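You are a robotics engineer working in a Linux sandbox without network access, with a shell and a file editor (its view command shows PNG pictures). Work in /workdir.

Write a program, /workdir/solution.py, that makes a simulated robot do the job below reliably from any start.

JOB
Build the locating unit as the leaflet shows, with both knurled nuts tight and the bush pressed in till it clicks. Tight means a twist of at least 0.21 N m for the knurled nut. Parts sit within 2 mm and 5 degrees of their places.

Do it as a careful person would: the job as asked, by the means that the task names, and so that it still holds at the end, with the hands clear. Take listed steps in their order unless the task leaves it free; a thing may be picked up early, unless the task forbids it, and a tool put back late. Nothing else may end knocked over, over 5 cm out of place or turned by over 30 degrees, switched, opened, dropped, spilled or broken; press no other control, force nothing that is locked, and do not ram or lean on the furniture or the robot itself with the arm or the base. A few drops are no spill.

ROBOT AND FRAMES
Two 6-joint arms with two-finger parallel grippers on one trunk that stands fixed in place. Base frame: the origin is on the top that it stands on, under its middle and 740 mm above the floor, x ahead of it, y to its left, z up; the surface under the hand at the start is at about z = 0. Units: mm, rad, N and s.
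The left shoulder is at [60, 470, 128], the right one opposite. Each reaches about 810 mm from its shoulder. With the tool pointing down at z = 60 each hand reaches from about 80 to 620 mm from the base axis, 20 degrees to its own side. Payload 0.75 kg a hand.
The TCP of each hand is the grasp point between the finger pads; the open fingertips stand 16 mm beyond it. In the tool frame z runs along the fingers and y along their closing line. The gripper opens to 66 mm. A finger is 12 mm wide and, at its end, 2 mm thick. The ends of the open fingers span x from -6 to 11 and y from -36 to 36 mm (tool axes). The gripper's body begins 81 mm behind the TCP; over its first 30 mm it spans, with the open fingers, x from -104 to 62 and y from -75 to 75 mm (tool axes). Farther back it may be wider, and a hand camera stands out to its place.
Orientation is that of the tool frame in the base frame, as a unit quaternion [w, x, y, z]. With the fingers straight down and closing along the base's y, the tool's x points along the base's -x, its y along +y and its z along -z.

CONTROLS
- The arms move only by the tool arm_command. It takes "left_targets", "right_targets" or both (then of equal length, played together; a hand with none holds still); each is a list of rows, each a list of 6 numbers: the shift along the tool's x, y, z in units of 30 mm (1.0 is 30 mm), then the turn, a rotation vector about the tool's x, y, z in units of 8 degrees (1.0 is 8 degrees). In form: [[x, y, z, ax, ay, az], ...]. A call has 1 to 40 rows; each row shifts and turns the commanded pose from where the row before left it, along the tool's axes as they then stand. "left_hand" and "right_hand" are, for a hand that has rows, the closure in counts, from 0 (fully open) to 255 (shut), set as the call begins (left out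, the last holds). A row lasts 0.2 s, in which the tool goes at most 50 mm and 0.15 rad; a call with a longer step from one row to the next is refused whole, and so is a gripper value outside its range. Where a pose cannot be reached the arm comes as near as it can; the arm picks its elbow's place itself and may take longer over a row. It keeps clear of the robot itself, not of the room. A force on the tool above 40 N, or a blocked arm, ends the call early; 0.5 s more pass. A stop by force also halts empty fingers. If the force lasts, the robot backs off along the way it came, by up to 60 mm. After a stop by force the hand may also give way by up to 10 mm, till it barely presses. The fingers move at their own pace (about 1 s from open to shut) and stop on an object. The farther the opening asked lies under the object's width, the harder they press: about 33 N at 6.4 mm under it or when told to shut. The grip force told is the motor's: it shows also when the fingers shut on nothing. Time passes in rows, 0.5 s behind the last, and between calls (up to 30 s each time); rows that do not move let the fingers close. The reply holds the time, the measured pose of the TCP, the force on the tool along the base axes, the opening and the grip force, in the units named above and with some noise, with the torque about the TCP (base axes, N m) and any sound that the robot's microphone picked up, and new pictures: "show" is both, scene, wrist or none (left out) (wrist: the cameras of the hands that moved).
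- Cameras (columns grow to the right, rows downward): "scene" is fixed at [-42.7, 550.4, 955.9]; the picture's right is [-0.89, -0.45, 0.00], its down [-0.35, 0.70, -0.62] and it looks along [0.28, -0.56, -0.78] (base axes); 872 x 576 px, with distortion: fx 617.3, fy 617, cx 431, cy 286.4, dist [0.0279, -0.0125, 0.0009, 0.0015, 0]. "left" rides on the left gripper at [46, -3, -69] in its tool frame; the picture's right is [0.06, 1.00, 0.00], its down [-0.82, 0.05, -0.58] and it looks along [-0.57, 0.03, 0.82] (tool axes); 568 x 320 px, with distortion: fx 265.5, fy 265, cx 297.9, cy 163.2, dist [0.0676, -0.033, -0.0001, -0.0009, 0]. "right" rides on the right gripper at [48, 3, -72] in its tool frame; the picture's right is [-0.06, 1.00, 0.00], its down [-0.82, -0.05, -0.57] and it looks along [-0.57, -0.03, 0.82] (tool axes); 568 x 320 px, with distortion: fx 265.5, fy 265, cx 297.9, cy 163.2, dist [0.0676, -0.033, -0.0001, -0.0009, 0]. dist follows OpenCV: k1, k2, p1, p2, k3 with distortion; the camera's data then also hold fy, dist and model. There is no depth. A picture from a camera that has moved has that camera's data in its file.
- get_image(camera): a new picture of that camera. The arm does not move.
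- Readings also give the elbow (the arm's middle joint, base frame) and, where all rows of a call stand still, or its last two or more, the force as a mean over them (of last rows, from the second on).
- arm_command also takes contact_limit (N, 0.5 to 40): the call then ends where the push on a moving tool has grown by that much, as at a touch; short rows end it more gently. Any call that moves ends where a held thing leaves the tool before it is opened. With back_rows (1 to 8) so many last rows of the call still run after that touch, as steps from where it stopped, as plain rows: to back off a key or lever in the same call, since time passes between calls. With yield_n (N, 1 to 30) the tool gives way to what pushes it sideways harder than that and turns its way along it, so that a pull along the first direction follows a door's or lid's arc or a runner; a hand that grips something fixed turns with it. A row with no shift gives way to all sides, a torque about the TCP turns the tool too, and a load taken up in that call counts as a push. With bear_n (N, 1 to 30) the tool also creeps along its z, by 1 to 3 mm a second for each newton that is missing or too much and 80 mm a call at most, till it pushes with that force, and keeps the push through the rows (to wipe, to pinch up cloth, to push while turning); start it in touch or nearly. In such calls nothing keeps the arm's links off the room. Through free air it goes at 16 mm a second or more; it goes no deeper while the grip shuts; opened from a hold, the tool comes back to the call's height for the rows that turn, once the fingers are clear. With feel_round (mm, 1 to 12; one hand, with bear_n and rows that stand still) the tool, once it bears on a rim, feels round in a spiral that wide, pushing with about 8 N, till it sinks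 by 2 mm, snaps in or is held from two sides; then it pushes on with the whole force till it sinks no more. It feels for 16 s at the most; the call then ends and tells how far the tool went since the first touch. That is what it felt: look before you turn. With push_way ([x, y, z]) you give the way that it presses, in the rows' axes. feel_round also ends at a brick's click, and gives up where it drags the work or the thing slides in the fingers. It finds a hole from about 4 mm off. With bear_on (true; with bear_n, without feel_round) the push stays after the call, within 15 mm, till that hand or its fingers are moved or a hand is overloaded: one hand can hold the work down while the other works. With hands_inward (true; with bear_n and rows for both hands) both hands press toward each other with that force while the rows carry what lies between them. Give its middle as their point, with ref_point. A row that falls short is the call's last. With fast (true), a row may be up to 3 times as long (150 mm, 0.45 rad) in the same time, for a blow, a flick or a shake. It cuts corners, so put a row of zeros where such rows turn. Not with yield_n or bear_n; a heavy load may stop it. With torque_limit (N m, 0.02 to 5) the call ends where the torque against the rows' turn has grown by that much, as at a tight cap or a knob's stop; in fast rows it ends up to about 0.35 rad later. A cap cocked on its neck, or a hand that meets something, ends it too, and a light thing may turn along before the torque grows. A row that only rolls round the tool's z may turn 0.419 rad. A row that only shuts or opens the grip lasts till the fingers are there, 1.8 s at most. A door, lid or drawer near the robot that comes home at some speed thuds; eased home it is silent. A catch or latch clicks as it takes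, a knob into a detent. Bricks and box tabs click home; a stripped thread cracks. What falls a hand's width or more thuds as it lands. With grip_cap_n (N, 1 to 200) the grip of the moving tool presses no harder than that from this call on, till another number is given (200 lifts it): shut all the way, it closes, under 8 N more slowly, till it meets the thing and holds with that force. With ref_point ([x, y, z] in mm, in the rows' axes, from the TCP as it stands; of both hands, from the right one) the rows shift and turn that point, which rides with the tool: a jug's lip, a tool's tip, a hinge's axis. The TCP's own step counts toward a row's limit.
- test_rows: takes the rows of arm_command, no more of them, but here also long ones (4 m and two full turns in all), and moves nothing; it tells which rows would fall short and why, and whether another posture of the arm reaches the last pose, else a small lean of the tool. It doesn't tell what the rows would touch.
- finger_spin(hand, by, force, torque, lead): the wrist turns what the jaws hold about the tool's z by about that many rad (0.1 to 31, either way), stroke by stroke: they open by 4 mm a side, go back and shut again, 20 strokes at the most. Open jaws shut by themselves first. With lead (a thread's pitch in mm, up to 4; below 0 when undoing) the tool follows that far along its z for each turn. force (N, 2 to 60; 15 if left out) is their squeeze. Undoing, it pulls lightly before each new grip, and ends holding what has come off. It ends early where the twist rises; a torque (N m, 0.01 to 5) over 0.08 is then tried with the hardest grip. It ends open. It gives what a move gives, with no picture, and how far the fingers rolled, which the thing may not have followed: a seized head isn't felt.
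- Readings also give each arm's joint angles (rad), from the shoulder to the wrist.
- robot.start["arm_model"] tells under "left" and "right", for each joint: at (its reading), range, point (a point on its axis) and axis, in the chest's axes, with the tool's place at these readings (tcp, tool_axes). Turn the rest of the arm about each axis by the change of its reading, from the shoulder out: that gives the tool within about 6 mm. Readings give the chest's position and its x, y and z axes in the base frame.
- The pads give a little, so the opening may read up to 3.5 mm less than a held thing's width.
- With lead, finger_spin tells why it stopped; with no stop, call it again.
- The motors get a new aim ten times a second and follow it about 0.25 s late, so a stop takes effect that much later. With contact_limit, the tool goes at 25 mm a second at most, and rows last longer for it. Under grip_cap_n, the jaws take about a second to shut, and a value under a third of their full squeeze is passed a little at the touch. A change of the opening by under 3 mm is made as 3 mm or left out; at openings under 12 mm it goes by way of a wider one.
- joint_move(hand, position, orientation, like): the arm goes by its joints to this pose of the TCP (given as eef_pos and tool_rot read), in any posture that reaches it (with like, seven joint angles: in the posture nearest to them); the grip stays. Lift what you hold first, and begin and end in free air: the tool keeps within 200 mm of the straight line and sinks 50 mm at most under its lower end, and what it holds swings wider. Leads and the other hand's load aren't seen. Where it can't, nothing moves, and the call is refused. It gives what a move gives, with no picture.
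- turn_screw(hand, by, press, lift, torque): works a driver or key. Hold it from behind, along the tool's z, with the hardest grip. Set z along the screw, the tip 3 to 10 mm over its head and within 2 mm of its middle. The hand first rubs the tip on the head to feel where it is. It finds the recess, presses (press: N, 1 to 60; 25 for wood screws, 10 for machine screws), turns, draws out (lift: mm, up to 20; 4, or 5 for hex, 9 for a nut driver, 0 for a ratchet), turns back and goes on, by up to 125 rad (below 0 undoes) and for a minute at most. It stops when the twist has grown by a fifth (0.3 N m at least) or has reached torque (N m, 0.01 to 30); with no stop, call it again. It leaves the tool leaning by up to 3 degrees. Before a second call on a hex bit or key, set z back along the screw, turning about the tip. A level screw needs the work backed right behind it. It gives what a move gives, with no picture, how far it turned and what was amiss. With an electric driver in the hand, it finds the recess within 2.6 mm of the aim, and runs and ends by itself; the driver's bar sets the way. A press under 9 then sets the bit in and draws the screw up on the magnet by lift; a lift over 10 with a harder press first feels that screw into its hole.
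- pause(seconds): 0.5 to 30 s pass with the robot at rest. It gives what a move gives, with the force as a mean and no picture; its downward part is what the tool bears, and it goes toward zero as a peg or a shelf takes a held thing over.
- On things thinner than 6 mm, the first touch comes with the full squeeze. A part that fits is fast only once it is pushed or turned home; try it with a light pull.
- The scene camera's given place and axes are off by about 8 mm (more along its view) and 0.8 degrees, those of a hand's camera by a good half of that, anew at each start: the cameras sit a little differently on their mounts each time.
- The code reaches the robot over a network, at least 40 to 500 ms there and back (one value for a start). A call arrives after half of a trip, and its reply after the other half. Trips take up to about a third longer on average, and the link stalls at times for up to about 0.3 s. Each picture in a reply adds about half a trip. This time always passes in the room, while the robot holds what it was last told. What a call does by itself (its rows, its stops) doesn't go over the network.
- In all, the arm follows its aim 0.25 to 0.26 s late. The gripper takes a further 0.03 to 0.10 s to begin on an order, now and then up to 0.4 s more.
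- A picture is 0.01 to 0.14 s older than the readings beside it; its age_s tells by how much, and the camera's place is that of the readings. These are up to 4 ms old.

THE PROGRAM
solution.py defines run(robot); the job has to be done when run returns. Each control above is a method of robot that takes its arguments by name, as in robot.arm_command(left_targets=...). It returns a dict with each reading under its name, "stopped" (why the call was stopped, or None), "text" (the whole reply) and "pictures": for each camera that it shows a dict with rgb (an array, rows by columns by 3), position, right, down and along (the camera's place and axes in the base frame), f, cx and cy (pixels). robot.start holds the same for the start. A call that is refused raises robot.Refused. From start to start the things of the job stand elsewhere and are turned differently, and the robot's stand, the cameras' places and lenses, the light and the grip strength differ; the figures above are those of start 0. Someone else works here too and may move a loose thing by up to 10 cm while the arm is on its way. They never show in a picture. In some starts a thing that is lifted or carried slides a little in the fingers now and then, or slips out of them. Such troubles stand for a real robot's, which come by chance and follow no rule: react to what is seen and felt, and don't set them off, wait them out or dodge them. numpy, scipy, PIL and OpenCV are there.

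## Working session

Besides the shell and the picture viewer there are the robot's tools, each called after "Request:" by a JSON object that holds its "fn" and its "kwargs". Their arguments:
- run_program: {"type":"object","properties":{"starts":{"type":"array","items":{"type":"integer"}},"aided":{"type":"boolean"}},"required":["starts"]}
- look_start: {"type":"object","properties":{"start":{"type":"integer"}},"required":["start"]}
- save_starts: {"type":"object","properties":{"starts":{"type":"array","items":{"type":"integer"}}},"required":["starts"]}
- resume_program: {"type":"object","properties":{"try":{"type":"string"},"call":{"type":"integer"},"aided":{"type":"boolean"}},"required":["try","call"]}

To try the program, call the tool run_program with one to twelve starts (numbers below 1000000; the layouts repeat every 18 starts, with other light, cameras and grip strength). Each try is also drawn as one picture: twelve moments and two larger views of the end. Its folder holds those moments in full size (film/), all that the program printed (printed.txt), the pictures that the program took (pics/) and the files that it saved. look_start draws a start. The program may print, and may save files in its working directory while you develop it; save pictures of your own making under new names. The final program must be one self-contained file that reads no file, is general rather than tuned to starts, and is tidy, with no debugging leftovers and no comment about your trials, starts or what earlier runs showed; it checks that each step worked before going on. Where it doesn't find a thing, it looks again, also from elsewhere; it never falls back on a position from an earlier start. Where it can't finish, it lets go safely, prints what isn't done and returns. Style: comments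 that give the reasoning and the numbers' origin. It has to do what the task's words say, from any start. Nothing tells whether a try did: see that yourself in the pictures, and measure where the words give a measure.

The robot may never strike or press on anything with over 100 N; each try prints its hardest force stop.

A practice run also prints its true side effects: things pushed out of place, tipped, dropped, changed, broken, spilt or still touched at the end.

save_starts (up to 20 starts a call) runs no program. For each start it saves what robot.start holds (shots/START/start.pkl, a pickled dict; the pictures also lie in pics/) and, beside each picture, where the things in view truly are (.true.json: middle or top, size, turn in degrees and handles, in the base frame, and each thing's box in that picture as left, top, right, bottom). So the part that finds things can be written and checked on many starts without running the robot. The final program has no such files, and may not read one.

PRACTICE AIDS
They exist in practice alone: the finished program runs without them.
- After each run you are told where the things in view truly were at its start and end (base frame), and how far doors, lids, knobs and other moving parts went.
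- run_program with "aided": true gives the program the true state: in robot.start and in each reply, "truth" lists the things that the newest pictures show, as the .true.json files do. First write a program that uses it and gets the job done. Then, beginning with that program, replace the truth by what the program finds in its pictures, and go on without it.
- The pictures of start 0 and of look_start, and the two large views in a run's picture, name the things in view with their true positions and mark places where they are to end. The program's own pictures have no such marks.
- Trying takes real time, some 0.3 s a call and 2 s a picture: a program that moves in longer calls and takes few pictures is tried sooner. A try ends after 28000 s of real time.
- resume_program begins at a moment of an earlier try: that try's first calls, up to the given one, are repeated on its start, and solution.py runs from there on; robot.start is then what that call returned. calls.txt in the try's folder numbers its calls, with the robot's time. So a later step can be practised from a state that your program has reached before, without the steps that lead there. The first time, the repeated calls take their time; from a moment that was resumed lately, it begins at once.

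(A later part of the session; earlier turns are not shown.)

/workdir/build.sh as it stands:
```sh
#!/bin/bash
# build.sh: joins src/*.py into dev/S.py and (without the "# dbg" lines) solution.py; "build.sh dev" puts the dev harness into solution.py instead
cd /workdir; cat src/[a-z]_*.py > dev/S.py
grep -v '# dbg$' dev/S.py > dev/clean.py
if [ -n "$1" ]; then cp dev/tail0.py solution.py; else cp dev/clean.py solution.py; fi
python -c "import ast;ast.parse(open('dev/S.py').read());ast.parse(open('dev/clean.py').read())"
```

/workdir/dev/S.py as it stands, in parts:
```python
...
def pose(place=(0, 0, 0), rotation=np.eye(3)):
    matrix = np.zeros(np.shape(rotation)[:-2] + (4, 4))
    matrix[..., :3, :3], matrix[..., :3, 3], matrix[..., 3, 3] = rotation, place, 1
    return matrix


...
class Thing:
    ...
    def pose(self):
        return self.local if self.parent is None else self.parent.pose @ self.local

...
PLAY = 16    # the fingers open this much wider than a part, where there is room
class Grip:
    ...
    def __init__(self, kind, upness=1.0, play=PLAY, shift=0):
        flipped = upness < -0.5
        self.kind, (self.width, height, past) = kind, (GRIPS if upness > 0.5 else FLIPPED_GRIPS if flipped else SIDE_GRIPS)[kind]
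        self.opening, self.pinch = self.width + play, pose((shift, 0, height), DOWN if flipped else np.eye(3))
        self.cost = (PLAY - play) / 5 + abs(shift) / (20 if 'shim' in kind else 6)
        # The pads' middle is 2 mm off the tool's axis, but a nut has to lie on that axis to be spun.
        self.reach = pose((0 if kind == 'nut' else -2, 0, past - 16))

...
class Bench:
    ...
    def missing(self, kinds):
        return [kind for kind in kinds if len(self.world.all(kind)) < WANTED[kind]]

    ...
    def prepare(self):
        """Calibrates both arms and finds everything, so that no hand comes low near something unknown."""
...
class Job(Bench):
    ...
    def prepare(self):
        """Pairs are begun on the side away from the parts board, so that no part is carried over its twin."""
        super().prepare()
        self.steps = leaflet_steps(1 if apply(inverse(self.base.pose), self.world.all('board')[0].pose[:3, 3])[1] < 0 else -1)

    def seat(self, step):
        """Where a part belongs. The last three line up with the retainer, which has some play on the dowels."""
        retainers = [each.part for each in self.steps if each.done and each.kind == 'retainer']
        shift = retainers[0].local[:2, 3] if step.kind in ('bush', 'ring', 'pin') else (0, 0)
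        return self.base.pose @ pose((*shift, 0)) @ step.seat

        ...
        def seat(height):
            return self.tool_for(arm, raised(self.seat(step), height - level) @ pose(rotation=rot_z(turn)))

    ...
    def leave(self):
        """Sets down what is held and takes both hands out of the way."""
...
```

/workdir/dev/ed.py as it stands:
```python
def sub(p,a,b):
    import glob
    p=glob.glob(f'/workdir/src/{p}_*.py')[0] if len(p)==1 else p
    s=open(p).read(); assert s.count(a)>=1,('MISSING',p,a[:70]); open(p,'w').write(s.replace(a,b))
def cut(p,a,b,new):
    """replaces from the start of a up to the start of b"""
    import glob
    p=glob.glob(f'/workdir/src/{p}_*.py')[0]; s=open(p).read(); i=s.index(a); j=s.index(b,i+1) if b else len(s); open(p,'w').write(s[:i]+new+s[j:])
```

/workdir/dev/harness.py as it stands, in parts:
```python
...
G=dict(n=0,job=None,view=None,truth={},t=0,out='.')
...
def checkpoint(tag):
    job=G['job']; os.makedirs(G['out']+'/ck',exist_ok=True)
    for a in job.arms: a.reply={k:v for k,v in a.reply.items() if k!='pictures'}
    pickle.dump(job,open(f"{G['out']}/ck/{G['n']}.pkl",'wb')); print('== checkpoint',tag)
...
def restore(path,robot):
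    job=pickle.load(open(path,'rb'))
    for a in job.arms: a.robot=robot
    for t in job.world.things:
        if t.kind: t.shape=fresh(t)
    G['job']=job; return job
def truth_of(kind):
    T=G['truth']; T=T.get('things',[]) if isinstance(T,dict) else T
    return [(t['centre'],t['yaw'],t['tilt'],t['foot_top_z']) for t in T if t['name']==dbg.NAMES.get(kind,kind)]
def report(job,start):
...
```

```bash
cd /workdir; export OMP_NUM_THREADS=1 OPENBLAS_NUM_THREADS=1; export PYTHONPATH=$PYTHONPATH:/workdir/dev; cat > tmp/e5.py <<'E'
from ed import *
sub('f',"self.cost = (PLAY - play) / 5 + abs(shift) / 20","self.cost = (PLAY - play) / 5 + abs(shift) / (20 if 'shim' in kind else 6)")
E
python tmp/e5.py
cat > dev/cfg.py <<'E'
import S, numpy as np, traceback
RESUME=None   # path of a checkpoint
UPTO=99
def install(H):
    do=S.Job.do
    def _do(s,step):
        H.checkpoint(step.kind); do(s,step)
        t=min(H.truth_of(step.kind),key=lambda t:np.linalg.norm(np.array(t[0][:2])-step.part.pose[:2,3]),default=None)
        H.print('   TRUTH',step.kind,t,'seat',s.seat(step)[:3,3].round(1))
    S.Job.do=_do
def main(H,robot):
    job=H.restore(RESUME,robot) if RESUME else S.Job(robot)
    try:
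        if RESUME: H.G['n']=int(RESUME.split('/')[-1][:-4])
        else: job.prepare(); H.report(job,H.G['start']); H.print('prepared at %.0f s'%H.G['t'],job.missing(S.WANTED))
        for step in job.steps[:UPTO]:
            if not step.done: job.do(step)
        H.checkpoint('end'); H.print('ALL DONE at %.0f s'%H.G['t'])
    except (S.Trouble,S.Stuck) as e: H.print('STOPPED',e)
    job.leave()
E
./build.sh dev; cp dev/S.py runs/016_S.py
cat solution.py
```

```text
import sys
sys.path.insert(0, '/workdir/dev')


def run(robot):
    import harness
    harness.run(robot)
```

Request:
{"fn": "run_program", "kwargs": {"starts": [1,2,3,5,6,9,10,11,14,15,16,17], "aided": true}}

```text
start 1: the program ran to its end; ended at 1315 s after 502 calls; force stops 7, the hardest at 48 N; side effects: none; picture: runs/016_start1/film.png
truly, at the start (base frame, mm): riser block middle [91.0, 143.0, 15.0], turned 129.0 degrees; blue shim middle [355.0, 496.0, 23.0], turned -79.0 degrees; red shim middle [207.0, 468.0, 22.0], turned -79.0 degrees; pin retainer middle [328.0, 305.0, 7.0], turned 101.0 degrees; dowel middle [406.0, -72.0, 38.0], turned 92.0 degrees; thick washer middle [412.0, -257.0, 36.0], turned 92.0 degrees; dowel middle [408.0, -132.0, 38.0], turned 92.0 degrees; thick washer middle [337.0, -260.0, 36.0], turned 92.0 degrees; rest ring middle [449.0, -369.0, 6.0], turned 89.0 degrees; bullet nose pin middle [121.0, 33.0, 37.0], turned -101.0 degrees; knurled nut middle [331.0, -65.0, 32.0], turned 92.0 degrees; knurled nut middle [333.0, -130.0, 32.0], turned 92.0 degrees; pin bush middle [335.0, -195.0, 31.0], turned 92.0 degrees; parts board middle [369.0, -159.0, 19.0], turned -88.0 degrees; leaflet middle [646.0, 146.0, 133.0], turned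 -95.0 degrees; green shim middle [281.0, 482.0, 22.0], turned -79.0 degrees
truly, at the end (base frame, mm): riser block middle [340.0, 100.0, 39.0], turned 90.0 degrees; blue shim middle [340.0, 100.0, 57.0], turned -90.0 degrees; red shim middle [340.0, 100.0, 60.0], turned 90.0 degrees; pin retainer middle [340.0, 100.0, 69.0], turned 90.0 degrees; dowel middle [340.0, 126.0, 37.0], turned -146.0 degrees; thick washer middle [339.0, 52.0, 78.0], turned -27.0 degrees; dowel middle [340.0, 74.0, 37.0], turned 11.0 degrees; thick washer middle [340.0, 148.0, 78.0], turned -27.0 degrees; rest ring middle [449.0, -369.0, 6.0], turned 89.0 degrees; bullet nose pin middle [121.0, 33.0, 37.0], turned -101.0 degrees; knurled nut middle [340.0, 52.0, 90.0], turned -21.0 degrees; knurled nut middle [340.0, 148.0, 90.0], turned -24.0 degrees; pin bush middle [335.0, -195.0, 31.0], turned 92.0 degrees; green shim middle [281.0, 482.0, 22.0], turned -79.0 degrees; shim rest middle [281.0, 482.0, 10.0], turned -79.0 degrees
[47] prepared at 219 s []
[109] riser: the left arm was stopped: stopped in row 14 (left hand): the held thing left the tool; the commanded pose is now the measured one
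[305] nut: it is not where it was
[418] nut: the fingers have lost it
[426] nut: the fingers have lost it
[434] nut: the fingers have lost it
[442] nut: the fingers have lost it
[450] nut: the fingers have lost it
[458] nut: the fingers have lost it
[466] nut: the fingers have lost it
[474] nut: the fingers have lost it
[482] nut: the fingers have lost it
[490] nut: the fingers have lost it
[498] nut: the fingers have lost it
[498] STOPPED the nut could not be fitted
[502] cpu 64 s

start 2: the program ran to its end; ended at 1146 s after 376 calls; force stops 0; side effects: none; picture: runs/016_start2/film.png
truly, at the start (base frame, mm): riser block middle [413.0, 294.0, 15.0], turned -118.0 degrees; blue shim middle [403.0, 509.0, 23.0], turned -65.0 degrees; red shim middle [267.0, 446.0, 22.0], turned -65.0 degrees; pin retainer middle [146.0, 116.0, 7.0], turned 77.0 degrees; dowel middle [204.0, -102.0, 38.0], turned 121.0 degrees; thick washer middle [299.0, -261.0, 36.0], turned 121.0 degrees; dowel middle [235.0, -154.0, 38.0], turned 121.0 degrees; thick washer middle [235.0, -299.0, 36.0], turned 121.0 degrees; rest ring middle [409.0, -359.0, 6.0], turned 103.0 degrees; bullet nose pin middle [456.0, 108.0, 37.0], turned -69.0 degrees; knurled nut middle [134.0, -133.0, 32.0], turned 121.0 degrees; knurled nut middle [168.0, -188.0, 32.0], turned 121.0 degrees; pin bush middle [201.0, -244.0, 31.0], turned 121.0 degrees; parts board middle [213.0, -196.0, 19.0], turned -59.0 degrees; leaflet middle [599.0, 164.0, 133.0], turned -95.0 degrees; green shim middle [335.0, 477.0, 22.0], turned -65.0 degrees
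truly, at the end (base frame, mm): riser block middle [290.0, 100.0, 39.0], turned -90.0 degrees; blue shim middle [290.0, 100.0, 57.0], turned -90.0 degrees; red shim middle [290.0, 100.0, 60.0], turned -90.0 degrees; pin retainer middle [290.0, 100.0, 69.0], turned -90.0 degrees; dowel middle [290.0, 126.0, 37.0], turned -35.0 degrees; thick washer middle [290.0, 52.0, 78.0], turned -6.0 degrees; dowel middle [290.0, 74.0, 37.0], turned -34.0 degrees; thick washer middle [290.0, 148.0, 78.0], turned -17.0 degrees; rest ring middle [291.0, 101.0, 86.0], turned -7.0 degrees; bullet nose pin middle [290.0, 101.0, 102.0], turned -88.0 degrees; knurled nut middle [290.0, 52.0, 90.0], turned 10.0 degrees; knurled nut middle [290.0, 148.0, 90.0], turned -28.0 degrees; green shim middle [335.0, 477.0, 22.0], turned -65.0 degrees; shim rest middle [335.0, 477.0, 10.0], turned -65.0 degrees
[56] prepared at 260 s []
[373] ALL DONE at 1136 s
[376] cpu 60 s

start 3: the program ran to its end; ended at 996 s after 330 calls; force stops 0; side effects: none; picture: runs/016_start3/film.png
truly, at the start (base frame, mm): riser block middle [440.0, 56.0, 15.0], turned 112.0 degrees; blue shim middle [485.0, 309.0, 23.0], turned -70.0 degrees; red shim middle [343.0, 259.0, 22.0], turned -70.0 degrees; pin retainer middle [244.0, 97.0, 7.0], turned 4.0 degrees; dowel middle [335.0, -242.0, 38.0], turned 88.0 degrees; thick washer middle [328.0, -427.0, 36.0], turned 88.0 degrees; dowel middle [333.0, -302.0, 38.0], turned 88.0 degrees; thick washer middle [253.0, -424.0, 36.0], turned 88.0 degrees; rest ring middle [171.0, -94.0, 6.0], turned 86.0 degrees; bullet nose pin middle [28.0, -130.0, 37.0], turned -156.0 degrees; knurled nut middle [260.0, -229.0, 32.0], turned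 88.0 degrees; knurled nut middle [258.0, -294.0, 32.0], turned 88.0 degrees; pin bush middle [255.0, -359.0, 31.0], turned 88.0 degrees; parts board middle [292.0, -325.0, 19.0], turned -92.0 degrees; green shim middle [414.0, 284.0, 22.0], turned -70.0 degrees; leaflet middle [609.0, -82.0, 133.0], turned -94.0 degrees
truly, at the end (base frame, mm): riser block middle [340.0, -50.0, 39.0], turned 90.0 degrees; blue shim middle [340.0, -50.0, 57.0], turned 90.0 degrees; red shim middle [340.0, -50.0, 60.0], turned 90.0 degrees; pin retainer middle [341.0, -50.0, 69.0], turned 90.0 degrees; dowel middle [340.0, -76.0, 37.0], turned -33.0 degrees; dowel middle [340.0, -24.0, 37.0], turned 138.0 degrees; rest ring middle [341.0, -50.0, 86.0], turned 76.0 degrees; bullet nose pin middle [341.0, -50.0, 102.0], turned -177.0 degrees; knurled nut middle [340.0, -2.0, 90.0], turned -56.0 degrees; knurled nut middle [340.0, -98.0, 90.0], turned -62.0 degrees; parts board middle [292.0, -325.0, 19.0], turned -92.0 degrees
[54] prepared at 259 s []
[327] ALL DONE at 987 s
[330] cpu 48 s

start 5: the program ran to its end; ended at 1075 s after 368 calls; force stops 7, the hardest at 57 N; side effects: none; picture: runs/016_start5/film.png
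truly, at the start (base frame, mm): riser block middle [422.0, 148.0, 15.0], turned -103.0 degrees; blue shim middle [427.0, 370.0, 23.0], turned -113.0 degrees; red shim middle [289.0, 429.0, 22.0], turned -113.0 degrees; pin retainer middle [191.0, 259.0, 7.0], turned -164.0 degrees; dowel middle [327.0, -129.0, 38.0], turned 95.0 degrees; thick washer middle [342.0, -314.0, 36.0], turned 95.0 degrees; dowel middle [332.0, -189.0, 38.0], turned 95.0 degrees; thick washer middle [267.0, -320.0, 36.0], turned 95.0 degrees; rest ring middle [149.0, 171.0, 6.0], turned 74.0 degrees; bullet nose pin middle [205.0, -178.0, 37.0], turned 104.0 degrees; knurled nut middle [252.0, -125.0, 32.0], turned 95.0 degrees; knurled nut middle [257.0, -190.0, 32.0], turned 95.0 degrees; pin bush middle [262.0, -255.0, 31.0], turned 95.0 degrees; parts board middle [294.0, -217.0, 19.0], turned -85.0 degrees; leaflet middle [573.0, 28.0, 133.0], turned -90.0 degrees; green shim middle [358.0, 399.0, 22.0], turned -113.0 degrees
truly, at the end (base frame, mm): riser block middle [290.0, 100.0, 39.0], turned -90.0 degrees; blue shim middle [290.0, 100.0, 57.0], turned 91.0 degrees; red shim middle [290.0, 100.0, 61.0], turned 91.0 degrees; pin retainer middle [290.0, 100.0, 69.0], turned 90.0 degrees; dowel middle [290.0, 74.0, 37.0], turned -77.0 degrees; thick washer middle [290.0, 148.0, 78.0], turned -46.0 degrees; dowel middle [290.0, 126.0, 37.0], turned -56.0 degrees; thick washer middle [290.0, 52.0, 78.0], turned -56.0 degrees; rest ring middle [149.0, 171.0, 6.0], turned 74.0 degrees; bullet nose pin middle [205.0, -178.0, 37.0], turned 104.0 degrees; knurled nut middle [290.0, 148.0, 90.0], turned -49.0 degrees; knurled nut middle [257.0, -190.0, 32.0], turned 95.0 degrees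; green shim middle [358.0, 399.0, 22.0], turned -113.0 degrees; shim rest middle [358.0, 399.0, 10.0], turned -113.0 degrees
[58] prepared at 270 s []
[284] nut: the fingers have lost it
[292] nut: the fingers have lost it
[300] nut: the fingers have lost it
[308] nut: the fingers have lost it
[316] nut: the fingers have lost it
[324] nut: the fingers have lost it
[332] nut: the fingers have lost it
[340] nut: the fingers have lost it
[348] nut: the fingers have lost it
[356] nut: the fingers have lost it
[364] nut: the fingers have lost it
[364] STOPPED the nut could not be fitted
[368] cpu 57 s

start 6: the program ran to its end; ended at 1157 s after 385 calls; force stops 8, the hardest at 61 N; side effects: none; picture: runs/016_start6/film.png
truly, at the start (base frame, mm): riser block middle [414.0, 297.0, 15.0], turned 159.0 degrees; blue shim middle [528.0, 429.0, 23.0], turned -92.0 degrees; red shim middle [378.0, 435.0, 22.0], turned -92.0 degrees; pin retainer middle [188.0, -77.0, 7.0], turned 116.0 degrees; dowel middle [394.0, -111.0, 38.0], turned 93.0 degrees; thick washer middle [402.0, -295.0, 36.0], turned 93.0 degrees; dowel middle [397.0, -171.0, 38.0], turned 93.0 degrees; thick washer middle [328.0, -299.0, 36.0], turned 93.0 degrees; rest ring middle [171.0, -212.0, 6.0], turned -179.0 degrees; bullet nose pin middle [470.0, -102.0, 37.0], turned -72.0 degrees; knurled nut middle [318.0, -104.0, 32.0], turned 93.0 degrees; knurled nut middle [322.0, -169.0, 32.0], turned 93.0 degrees; pin bush middle [325.0, -234.0, 31.0], turned 93.0 degrees; parts board middle [358.0, -197.0, 19.0], turned -87.0 degrees; leaflet middle [632.0, 3.0, 133.0], turned -86.0 degrees; green shim middle [453.0, 432.0, 22.0], turned -92.0 degrees
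truly, at the end (base frame, mm): riser block middle [340.0, 50.0, 39.0], turned 90.0 degrees; blue shim middle [340.0, 50.0, 57.0], turned 90.0 degrees; red shim middle [340.0, 50.0, 60.0], turned 90.0 degrees; pin retainer middle [340.0, 50.0, 69.0], turned 90.0 degrees; dowel middle [340.0, 24.0, 37.0], turned -56.0 degrees; thick washer middle [340.0, 2.0, 78.0], turned -18.0 degrees; rest ring middle [171.0, -212.0, 6.0], turned -179.0 degrees; bullet nose pin middle [470.0, -102.0, 37.0], turned -72.0 degrees; knurled nut middle [340.0, 2.0, 90.0], turned -69.0 degrees; knurled nut middle [340.0, 98.0, 90.0], turned -32.0 degrees; pin bush middle [324.0, -234.0, 31.0], turned 93.0 degrees; green shim middle [453.0, 432.0, 22.0], turned -92.0 degrees; shim rest middle [453.0, 432.0, 10.0], turned -92.0 degrees
[51] prepared at 224 s []
[206] nut: it is not where it was
[291] nut: the fingers have lost it
[299] nut: the fingers have lost it
[307] nut: the fingers have lost it
[315] nut: the fingers have lost it
[323] nut: the fingers have lost it
[331] nut: the fingers have lost it
[341] nut: the right arm was stopped: stopped in row 2 (right hand): the held thing left the tool; the commanded pose is now the measured one
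[349] nut: the fingers have lost it
[357] nut: the fingers have lost it
[365] nut: the fingers have lost it
[373] nut: the fingers have lost it
[381] nut: the fingers have lost it
[381] STOPPED the nut could not be fitted
[385] cpu 58 s

start 9: the program ran to its end; ended at 1122 s after 357 calls; force stops 10, the hardest at 58 N; side effects: none; picture: runs/016_start9/film.png
truly, at the start (base frame, mm): riser block middle [51.0, 216.0, 15.0], turned 48.0 degrees; blue shim middle [371.0, 452.0, 23.0], turned -113.0 degrees; red shim middle [234.0, 511.0, 22.0], turned -113.0 degrees; pin retainer middle [234.0, 309.0, 7.0], turned 128.0 degrees; dowel middle [263.0, -80.0, 38.0], turned 94.0 degrees; thick washer middle [275.0, -264.0, 36.0], turned 94.0 degrees; dowel middle [267.0, -140.0, 38.0], turned 94.0 degrees; thick washer middle [200.0, -269.0, 36.0], turned 94.0 degrees; rest ring middle [362.0, -294.0, 6.0], turned -65.0 degrees; bullet nose pin middle [9.0, -85.0, 37.0], turned -129.0 degrees; knurled nut middle [188.0, -75.0, 32.0], turned 94.0 degrees; knurled nut middle [192.0, -140.0, 32.0], turned 94.0 degrees; pin bush middle [196.0, -204.0, 31.0], turned 94.0 degrees; leaflet middle [485.0, 57.0, 133.0], turned -86.0 degrees; parts board middle [229.0, -167.0, 19.0], turned -86.0 degrees; green shim middle [302.0, 481.0, 22.0], turned -113.0 degrees
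truly, at the end (base frame, mm): riser block middle [190.0, 100.0, 39.0], turned 90.0 degrees; blue shim middle [190.0, 100.0, 57.0], turned 90.0 degrees; red shim middle [190.0, 100.0, 61.0], turned 90.0 degrees; pin retainer middle [190.0, 100.0, 69.0], turned 90.0 degrees; thick washer middle [190.0, 52.0, 78.0], turned 24.0 degrees; dowel middle [190.0, 74.0, 37.0], turned -47.0 degrees; thick washer middle [190.0, 148.0, 78.0], turned -47.0 degrees; rest ring middle [362.0, -294.0, 6.0], turned -65.0 degrees; bullet nose pin middle [9.0, -85.0, 37.0], turned -129.0 degrees; knurled nut middle [188.0, -75.0, 32.0], turned 94.0 degrees; knurled nut middle [190.0, 148.0, 90.0], turned -85.0 degrees; pin bush middle [196.0, -205.0, 31.0], turned 94.0 degrees; green shim middle [303.0, 481.0, 22.0], turned -113.0 degrees; shim rest middle [303.0, 481.0, 10.0], turned -113.0 degrees; calculator middle [520.0, 570.0, 10.0], turned -78.0 degrees; dust mask middle [510.0, -770.0, 32.0], turned -75.0 degrees
[67] prepared at 334 s []
[163] retainer: it is not where it was
[273] nut: the fingers have lost it
[281] nut: the fingers have lost it
[289] nut: the fingers have lost it
[297] nut: the fingers have lost it
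[305] nut: the fingers have lost it
[313] nut: the fingers have lost it
[321] nut: the fingers have lost it
[329] nut: the fingers have lost it
[337] nut: the fingers have lost it
[345] nut: the fingers have lost it
[353] nut: the fingers have lost it
[353] STOPPED the nut could not be fitted
[357] cpu 63 s

start 10: the program ran to its end; ended at 1252 s after 406 calls; force stops 8, the hardest at 61 N; side effects: none; picture: runs/016_start10/film.png
truly, at the start (base frame, mm): riser block middle [130.0, 194.0, 15.0], turned 124.0 degrees; blue shim middle [417.0, 475.0, 23.0], turned -64.0 degrees; red shim middle [282.0, 408.0, 22.0], turned -64.0 degrees; pin retainer middle [282.0, 242.0, 7.0], turned -34.0 degrees; dowel middle [247.0, -136.0, 38.0], turned 81.0 degrees; thick washer middle [216.0, -318.0, 36.0], turned 81.0 degrees; dowel middle [237.0, -195.0, 38.0], turned 81.0 degrees; thick washer middle [142.0, -306.0, 36.0], turned 81.0 degrees; rest ring middle [-3.0, 117.0, 6.0], turned 91.0 degrees; bullet nose pin middle [413.0, -307.0, 37.0], turned -23.0 degrees; knurled nut middle [175.0, -114.0, 32.0], turned 81.0 degrees; knurled nut middle [164.0, -178.0, 32.0], turned 81.0 degrees; pin bush middle [153.0, -242.0, 31.0], turned 81.0 degrees; parts board middle [193.0, -213.0, 19.0], turned -99.0 degrees; leaflet middle [553.0, -46.0, 133.0], turned -93.0 degrees; folding rule middle [590.0, -400.0, 17.0], turned -84.0 degrees
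truly, at the end (base frame, mm): riser block middle [240.0, 50.0, 39.0], turned -90.0 degrees; blue shim middle [240.0, 49.0, 57.0], turned -90.0 degrees; red shim middle [240.0, 49.0, 60.0], turned -90.0 degrees; pin retainer middle [240.0, 50.0, 69.0], turned -90.0 degrees; dowel middle [240.0, 24.0, 37.0], turned -59.0 degrees; thick washer middle [240.0, 98.0, 78.0], turned -67.0 degrees; thick washer middle [240.0, 2.0, 78.0], turned 84.0 degrees; rest ring middle [-3.0, 117.0, 6.0], turned 91.0 degrees; bullet nose pin middle [413.0, -307.0, 37.0], turned -23.0 degrees; knurled nut middle [240.0, 2.0, 90.0], turned -85.0 degrees; knurled nut middle [240.0, 98.0, 90.0], turned 75.0 degrees; pin bush middle [153.0, -242.0, 31.0], turned 81.0 degrees; green shim middle [350.0, 441.0, 22.0], turned -64.0 degrees; shim rest middle [350.0, 441.0, 10.0], turned -64.0 degrees
[56] prepared at 290 s []
[213] nut: the right arm was stopped: stopped in row 5 (right hand): the held thing left the tool; the commanded pose is now the measured one
[314] nut: the fingers have lost it
[322] nut: the fingers have lost it
[330] nut: the fingers have lost it
[338] nut: the fingers have lost it
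[346] nut: the fingers have lost it
[354] nut: the fingers have lost it
[362] nut: the fingers have lost it
[370] nut: the fingers have lost it
[378] nut: the fingers have lost it
[386] nut: the fingers have lost it
[394] nut: the fingers have lost it
[402] nut: the fingers have lost it
[402] STOPPED the nut could not be fitted
[406] cpu 64 s

start 11: the program ran to its end; ended at 1453 s after 1480 calls; force stops 0; side effects: none; picture: runs/016_start11/film.png
truly, at the start (base frame, mm): riser block middle [265.0, 217.0, 15.0], turned -26.0 degrees; blue shim middle [354.0, 455.0, 23.0], turned -76.0 degrees; red shim middle [208.0, 419.0, 22.0], turned -76.0 degrees; pin retainer middle [139.0, 59.0, 7.0], turned 136.0 degrees; dowel middle [392.0, -183.0, 38.0], turned 87.0 degrees; thick washer middle [381.0, -367.0, 36.0], turned 87.0 degrees; dowel middle [388.0, -243.0, 38.0], turned 87.0 degrees; thick washer middle [306.0, -363.0, 36.0], turned 87.0 degrees; rest ring middle [418.0, 105.0, 6.0], turned -122.0 degrees; bullet nose pin middle [162.0, -271.0, 37.0], turned -118.0 degrees; knurled nut middle [318.0, -168.0, 32.0], turned 87.0 degrees; knurled nut middle [314.0, -233.0, 32.0], turned 87.0 degrees; pin bush middle [310.0, -298.0, 31.0], turned 87.0 degrees; parts board middle [347.0, -265.0, 19.0], turned -93.0 degrees; leaflet middle [591.0, 37.0, 133.0], turned -88.0 degrees; folding rule middle [640.0, -400.0, 17.0], turned -84.0 degrees
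truly, at the end (base frame, mm): riser block middle [290.0, 50.0, 39.0], turned -90.0 degrees; blue shim middle [290.0, 50.0, 57.0], turned -90.0 degrees; red shim middle [383.0, 110.0, 8.0], turned 101.0 degrees; pin retainer middle [139.0, 59.0, 7.0], turned 136.0 degrees; dowel middle [290.0, 24.0, 37.0], turned 137.0 degrees; thick washer middle [381.0, -367.0, 36.0], turned 87.0 degrees; dowel middle [290.0, 76.0, 37.0], turned 146.0 degrees; thick washer middle [306.0, -363.0, 36.0], turned 87.0 degrees; rest ring middle [418.0, 105.0, 6.0], turned -122.0 degrees; bullet nose pin middle [162.0, -271.0, 37.0], turned -118.0 degrees; knurled nut middle [318.0, -168.0, 32.0], turned 87.0 degrees; knurled nut middle [314.0, -233.0, 32.0], turned 87.0 degrees; pin bush middle [310.0, -298.0, 31.0], turned 87.0 degrees; green shim middle [281.0, 438.0, 22.0], turned -76.0 degrees; shim rest middle [281.0, 438.0, 10.0], turned -76.0 degrees
[56] prepared at 284 s []
[101] dowel: it does not go in
[110] dowel: it is not where it was
[251] red shim: the left arm was stopped: stopped in row 35 (left hand): the held thing left the tool; the commanded pose is now the measured one
[259] red shim: it is not on its seat
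[382] red shim: no hand can take it as it seems to lie
[504] red shim: no hand can take it as it seems to lie
[628] red shim: no hand can take it as it seems to lie
[750] red shim: no hand can take it as it seems to lie
[872] red shim: no hand can take it as it seems to lie
[996] red shim: no hand can take it as it seems to lie
[1118] red shim: no hand can take it as it seems to lie
[1239] red shim: no hand can take it as it seems to lie
[1358] red shim: no hand can take it as it seems to lie
[1477] red shim: no hand can take it as it seems to lie
[1477] STOPPED the red shim could not be fitted
[1480] cpu 176 s

start 14: the program ran to its end; ended at 953 s after 319 calls; force stops 10, the hardest at 60 N; side effects: none; picture: runs/016_start14/film.png
truly, at the start (base frame, mm): riser block middle [303.0, 258.0, 15.0], turned -172.0 degrees; blue shim middle [374.0, 411.0, 23.0], turned -118.0 degrees; red shim middle [241.0, 481.0, 22.0], turned -118.0 degrees; pin retainer middle [377.0, 27.0, 7.0], turned 73.0 degrees; dowel middle [378.0, -157.0, 38.0], turned 86.0 degrees; thick washer middle [364.0, -342.0, 36.0], turned 86.0 degrees; dowel middle [373.0, -217.0, 38.0], turned 86.0 degrees; thick washer middle [289.0, -336.0, 36.0], turned 86.0 degrees; rest ring middle [125.0, -186.0, 6.0], turned -59.0 degrees; bullet nose pin middle [175.0, -72.0, 37.0], turned -133.0 degrees; knurled nut middle [304.0, -142.0, 32.0], turned 86.0 degrees; knurled nut middle [299.0, -207.0, 32.0], turned 86.0 degrees; pin bush middle [294.0, -271.0, 31.0], turned 86.0 degrees; parts board middle [331.0, -239.0, 19.0], turned -94.0 degrees; leaflet middle [533.0, 68.0, 133.0], turned -91.0 degrees; green shim middle [307.0, 446.0, 22.0], turned -118.0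 degrees
truly, at the end (base frame, mm): riser block middle [240.0, 50.0, 39.0], turned 90.0 degrees; blue shim middle [240.0, 50.0, 57.0], turned 89.0 degrees; red shim middle [240.0, 50.0, 60.0], turned 89.0 degrees; pin retainer middle [240.0, 50.0, 69.0], turned 89.0 degrees; dowel middle [240.0, 76.0, 37.0], turned -45.0 degrees; thick washer middle [240.0, 2.0, 78.0], turned 138.0 degrees; dowel middle [240.0, 24.0, 37.0], turned -29.0 degrees; thick washer middle [240.0, 98.0, 78.0], turned -46.0 degrees; rest ring middle [125.0, -186.0, 6.0], turned -59.0 degrees; bullet nose pin middle [175.0, -72.0, 37.0], turned -133.0 degrees; knurled nut middle [240.0, 98.0, 90.0], turned 114.0 degrees; green shim middle [307.0, 446.0, 22.0], turned -118.0 degrees; shim rest middle [307.0, 446.0, 10.0], turned -118.0 degrees; calculator middle [570.0, 520.0, 10.0], turned -78.0 degrees
[49] prepared at 234 s []
[235] nut: the fingers have lost it
[243] nut: the fingers have lost it
[251] nut: the fingers have lost it
[259] nut: the fingers have lost it
[267] nut: the fingers have lost it
[275] nut: the fingers have lost it
[283] nut: the fingers have lost it
[291] nut: the fingers have lost it
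[299] nut: the fingers have lost it
[307] nut: the fingers have lost it
[315] nut: the fingers have lost it
[315] STOPPED the nut could not be fitted
[319] cpu 46 s

start 15: the program ran to its end; ended at 1046 s after 357 calls; force stops 6, the hardest at 60 N; side effects: none; picture: runs/016_start15/film.png
truly, at the start (base frame, mm): riser block middle [219.0, 96.0, 15.0], turned -165.0 degrees; blue shim middle [496.0, 458.0, 23.0], turned -82.0 degrees; red shim middle [347.0, 437.0, 22.0], turned -82.0 degrees; pin retainer middle [234.0, 250.0, 7.0], turned -77.0 degrees; dowel middle [386.0, -145.0, 38.0], turned 80.0 degrees; thick washer middle [355.0, -327.0, 36.0], turned 80.0 degrees; dowel middle [376.0, -204.0, 38.0], turned 80.0 degrees; thick washer middle [281.0, -315.0, 36.0], turned 80.0 degrees; rest ring middle [622.0, -138.0, 6.0], turned 96.0 degrees; bullet nose pin middle [166.0, -9.0, 37.0], turned -4.0 degrees; knurled nut middle [314.0, -123.0, 32.0], turned 80.0 degrees; knurled nut middle [303.0, -187.0, 32.0], turned 80.0 degrees; pin bush middle [292.0, -251.0, 31.0], turned 80.0 degrees; parts board middle [333.0, -222.0, 19.0], turned -100.0 degrees; leaflet middle [538.0, 154.0, 133.0], turned -88.0 degrees; green shim middle [422.0, 447.0, 22.0], turned -82.0 degrees
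truly, at the end (base frame, mm): riser block middle [340.0, 50.0, 39.0], turned 90.0 degrees; blue shim middle [340.0, 50.0, 57.0], turned 90.0 degrees; red shim middle [340.0, 50.0, 61.0], turned -90.0 degrees; pin retainer middle [340.0, 51.0, 69.0], turned -90.0 degrees; dowel middle [340.0, 76.0, 37.0], turned -56.0 degrees; thick washer middle [340.0, 2.0, 78.0], turned -151.0 degrees; dowel middle [340.0, 24.0, 37.0], turned -57.0 degrees; thick washer middle [340.0, 98.0, 78.0], turned -48.0 degrees; rest ring middle [622.0, -138.0, 6.0], turned 96.0 degrees; bullet nose pin middle [166.0, -9.0, 37.0], turned -4.0 degrees; knurled nut middle [340.0, 98.0, 90.0], turned -45.0 degrees; knurled nut middle [303.0, -187.0, 32.0], turned 80.0 degrees; pin bush middle [292.0, -251.0, 31.0], turned 80.0 degrees; green shim middle [422.0, 447.0, 22.0], turned -82.0 degrees; shim rest middle [422.0, 447.0, 10.0], turned -82.0 degrees
[59] prepared at 271 s []
[273] nut: the fingers have lost it
[281] nut: the fingers have lost it
[289] nut: the fingers have lost it
[297] nut: the fingers have lost it
[305] nut: the fingers have lost it
[313] nut: the fingers have lost it
[321] nut: the fingers have lost it
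[329] nut: the fingers have lost it
[337] nut: the fingers have lost it
[345] nut: the fingers have lost it
[353] nut: the fingers have lost it
[353] STOPPED the nut could not be fitted
[357] cpu 56 s

start 16: the program ran to its end; ended at 1214 s after 443 calls; force stops 0; side effects: none; picture: runs/016_start16/film.png
truly, at the start (base frame, mm): riser block middle [176.0, 230.0, 15.0], turned -149.0 degrees; blue shim middle [441.0, 451.0, 23.0], turned -106.0 degrees; red shim middle [297.0, 494.0, 22.0], turned -106.0 degrees; pin retainer middle [392.0, 148.0, 7.0], turned -74.0 degrees; dowel middle [312.0, -105.0, 38.0], turned 82.0 degrees; thick washer middle [287.0, -288.0, 36.0], turned 82.0 degrees; dowel middle [304.0, -164.0, 38.0], turned 82.0 degrees; thick washer middle [213.0, -278.0, 36.0], turned 82.0 degrees; rest ring middle [220.0, -408.0, 6.0], turned 168.0 degrees; bullet nose pin middle [248.0, -10.0, 37.0], turned 156.0 degrees; knurled nut middle [239.0, -84.0, 32.0], turned 82.0 degrees; knurled nut middle [230.0, -149.0, 32.0], turned 82.0 degrees; pin bush middle [222.0, -213.0, 31.0], turned 82.0 degrees; parts board middle [261.0, -183.0, 19.0], turned -98.0 degrees; leaflet middle [571.0, 62.0, 133.0], turned -96.0 degrees; green shim middle [369.0, 472.0, 22.0], turned -106.0 degrees
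truly, at the end (base frame, mm): riser block middle [290.0, 100.0, 39.0], turned 90.0 degrees; blue shim middle [290.0, 100.0, 57.0], turned 90.0 degrees; red shim middle [290.0, 100.0, 60.0], turned 90.0 degrees; pin retainer middle [290.0, 100.0, 69.0], turned -90.0 degrees; dowel middle [290.0, 126.0, 37.0], turned -88.0 degrees; thick washer middle [290.0, 148.0, 78.0], turned -46.0 degrees; dowel middle [290.0, 74.0, 37.0], turned -57.0 degrees; thick washer middle [290.0, 52.0, 78.0], turned -57.0 degrees; rest ring middle [290.0, 100.0, 86.0], turned 58.0 degrees; bullet nose pin middle [290.0, 100.0, 102.0], turned 177.0 degrees; knurled nut middle [290.0, 148.0, 90.0], turned 166.0 degrees; knurled nut middle [290.0, 52.0, 90.0], turned 64.0 degrees; green shim middle [369.0, 472.0, 22.0], turned -106.0 degrees; shim rest middle [369.0, 472.0, 10.0], turned -106.0 degrees
[60] prepared at 285 s []
[442] ALL DONE at 1207 s
[443] cpu 65 s

start 17: the program ran to its end; ended at 1102 s after 388 calls; force stops 1, the hardest at 40 N; side effects: none; picture: runs/016_start17/film.png
truly, at the start (base frame, mm): riser block middle [329.0, 252.0, 15.0], turned 108.0 degrees; blue shim middle [369.0, 438.0, 23.0], turned -77.0 degrees; red shim middle [223.0, 404.0, 22.0], turned -77.0 degrees; pin retainer middle [468.0, 87.0, 7.0], turned -52.0 degrees; dowel middle [458.0, -157.0, 38.0], turned 91.0 degrees; thick washer middle [461.0, -342.0, 36.0], turned 91.0 degrees; dowel middle [459.0, -217.0, 38.0], turned 91.0 degrees; thick washer middle [386.0, -343.0, 36.0], turned 91.0 degrees; rest ring middle [197.0, -47.0, 6.0], turned 1.0 degrees; bullet nose pin middle [165.0, -96.0, 37.0], turned -43.0 degrees; knurled nut middle [383.0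, -148.0, 32.0], turned 91.0 degrees; knurled nut middle [384.0, -213.0, 32.0], turned 91.0 degrees; pin bush middle [385.0, -278.0, 31.0], turned 91.0 degrees; parts board middle [420.0, -243.0, 19.0], turned -89.0 degrees; leaflet middle [646.0, 33.0, 133.0], turned -93.0 degrees; green shim middle [296.0, 421.0, 22.0], turned -77.0 degrees
truly, at the end (base frame, mm): riser block middle [340.0, 50.0, 39.0], turned 90.0 degrees; blue shim middle [340.0, 50.0, 57.0], turned -90.0 degrees; red shim middle [340.0, 50.0, 60.0], turned -90.0 degrees; pin retainer middle [340.0, 50.0, 69.0], turned -90.0 degrees; dowel middle [340.0, 24.0, 37.0], turned -70.0 degrees; thick washer middle [340.0, 2.0, 78.0], turned -96.0 degrees; dowel middle [340.0, 76.0, 37.0], turned -58.0 degrees; thick washer middle [340.0, 98.0, 78.0], turned -70.0 degrees; rest ring middle [340.0, 50.0, 86.0], turned 73.0 degrees; bullet nose pin middle [340.0, 50.0, 102.0], turned -173.0 degrees; knurled nut middle [340.0, 98.0, 90.0], turned -27.0 degrees; knurled nut middle [340.0, 2.0, 90.0], turned -43.0 degrees; pin bush middle [340.0, 50.0, 72.0], turned -40.0 degrees; green shim middle [296.0, 421.0, 22.0], turned -77.0 degrees; shim rest middle [296.0, 421.0, 10.0], turned -77.0 degrees
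[40] prepared at 166 s []
[153] retainer: the left arm was stopped: stopped in row 3 (left hand): the force on the tool passed its limit at 40 N (the readings are from after the stop); the commanded pose is now the measured one
[342] ring: the left arm was stopped: stopped in row 5 (left hand): the held thing left the tool; the commanded pose is now the measured one
[384] ALL DONE at 1086 s
[388] cpu 55 s
```

```bash
cd /workdir; wc -l src/*.py; ls runs | tail -30
```

```text
   112 src/a_geometry.py
   209 src/b_shapes.py
   203 src/c_vision.py
   312 src/d_world.py
   300 src/e_arm.py
   157 src/f_plan.py
   571 src/g_job.py
  1864 total
014_start1
014_start10
014_start11
014_start12
014_start13
014_start3
014_start4
014_start5
014_start6
014_start7
014_start8
014_start9
015_start0
015_start1
015_start3
015_start4
015_start5
016_S.py
016_start1
016_start10
016_start11
016_start14
016_start15
016_start16
016_start17
016_start2
016_start3
016_start5
016_start6
016_start9
```

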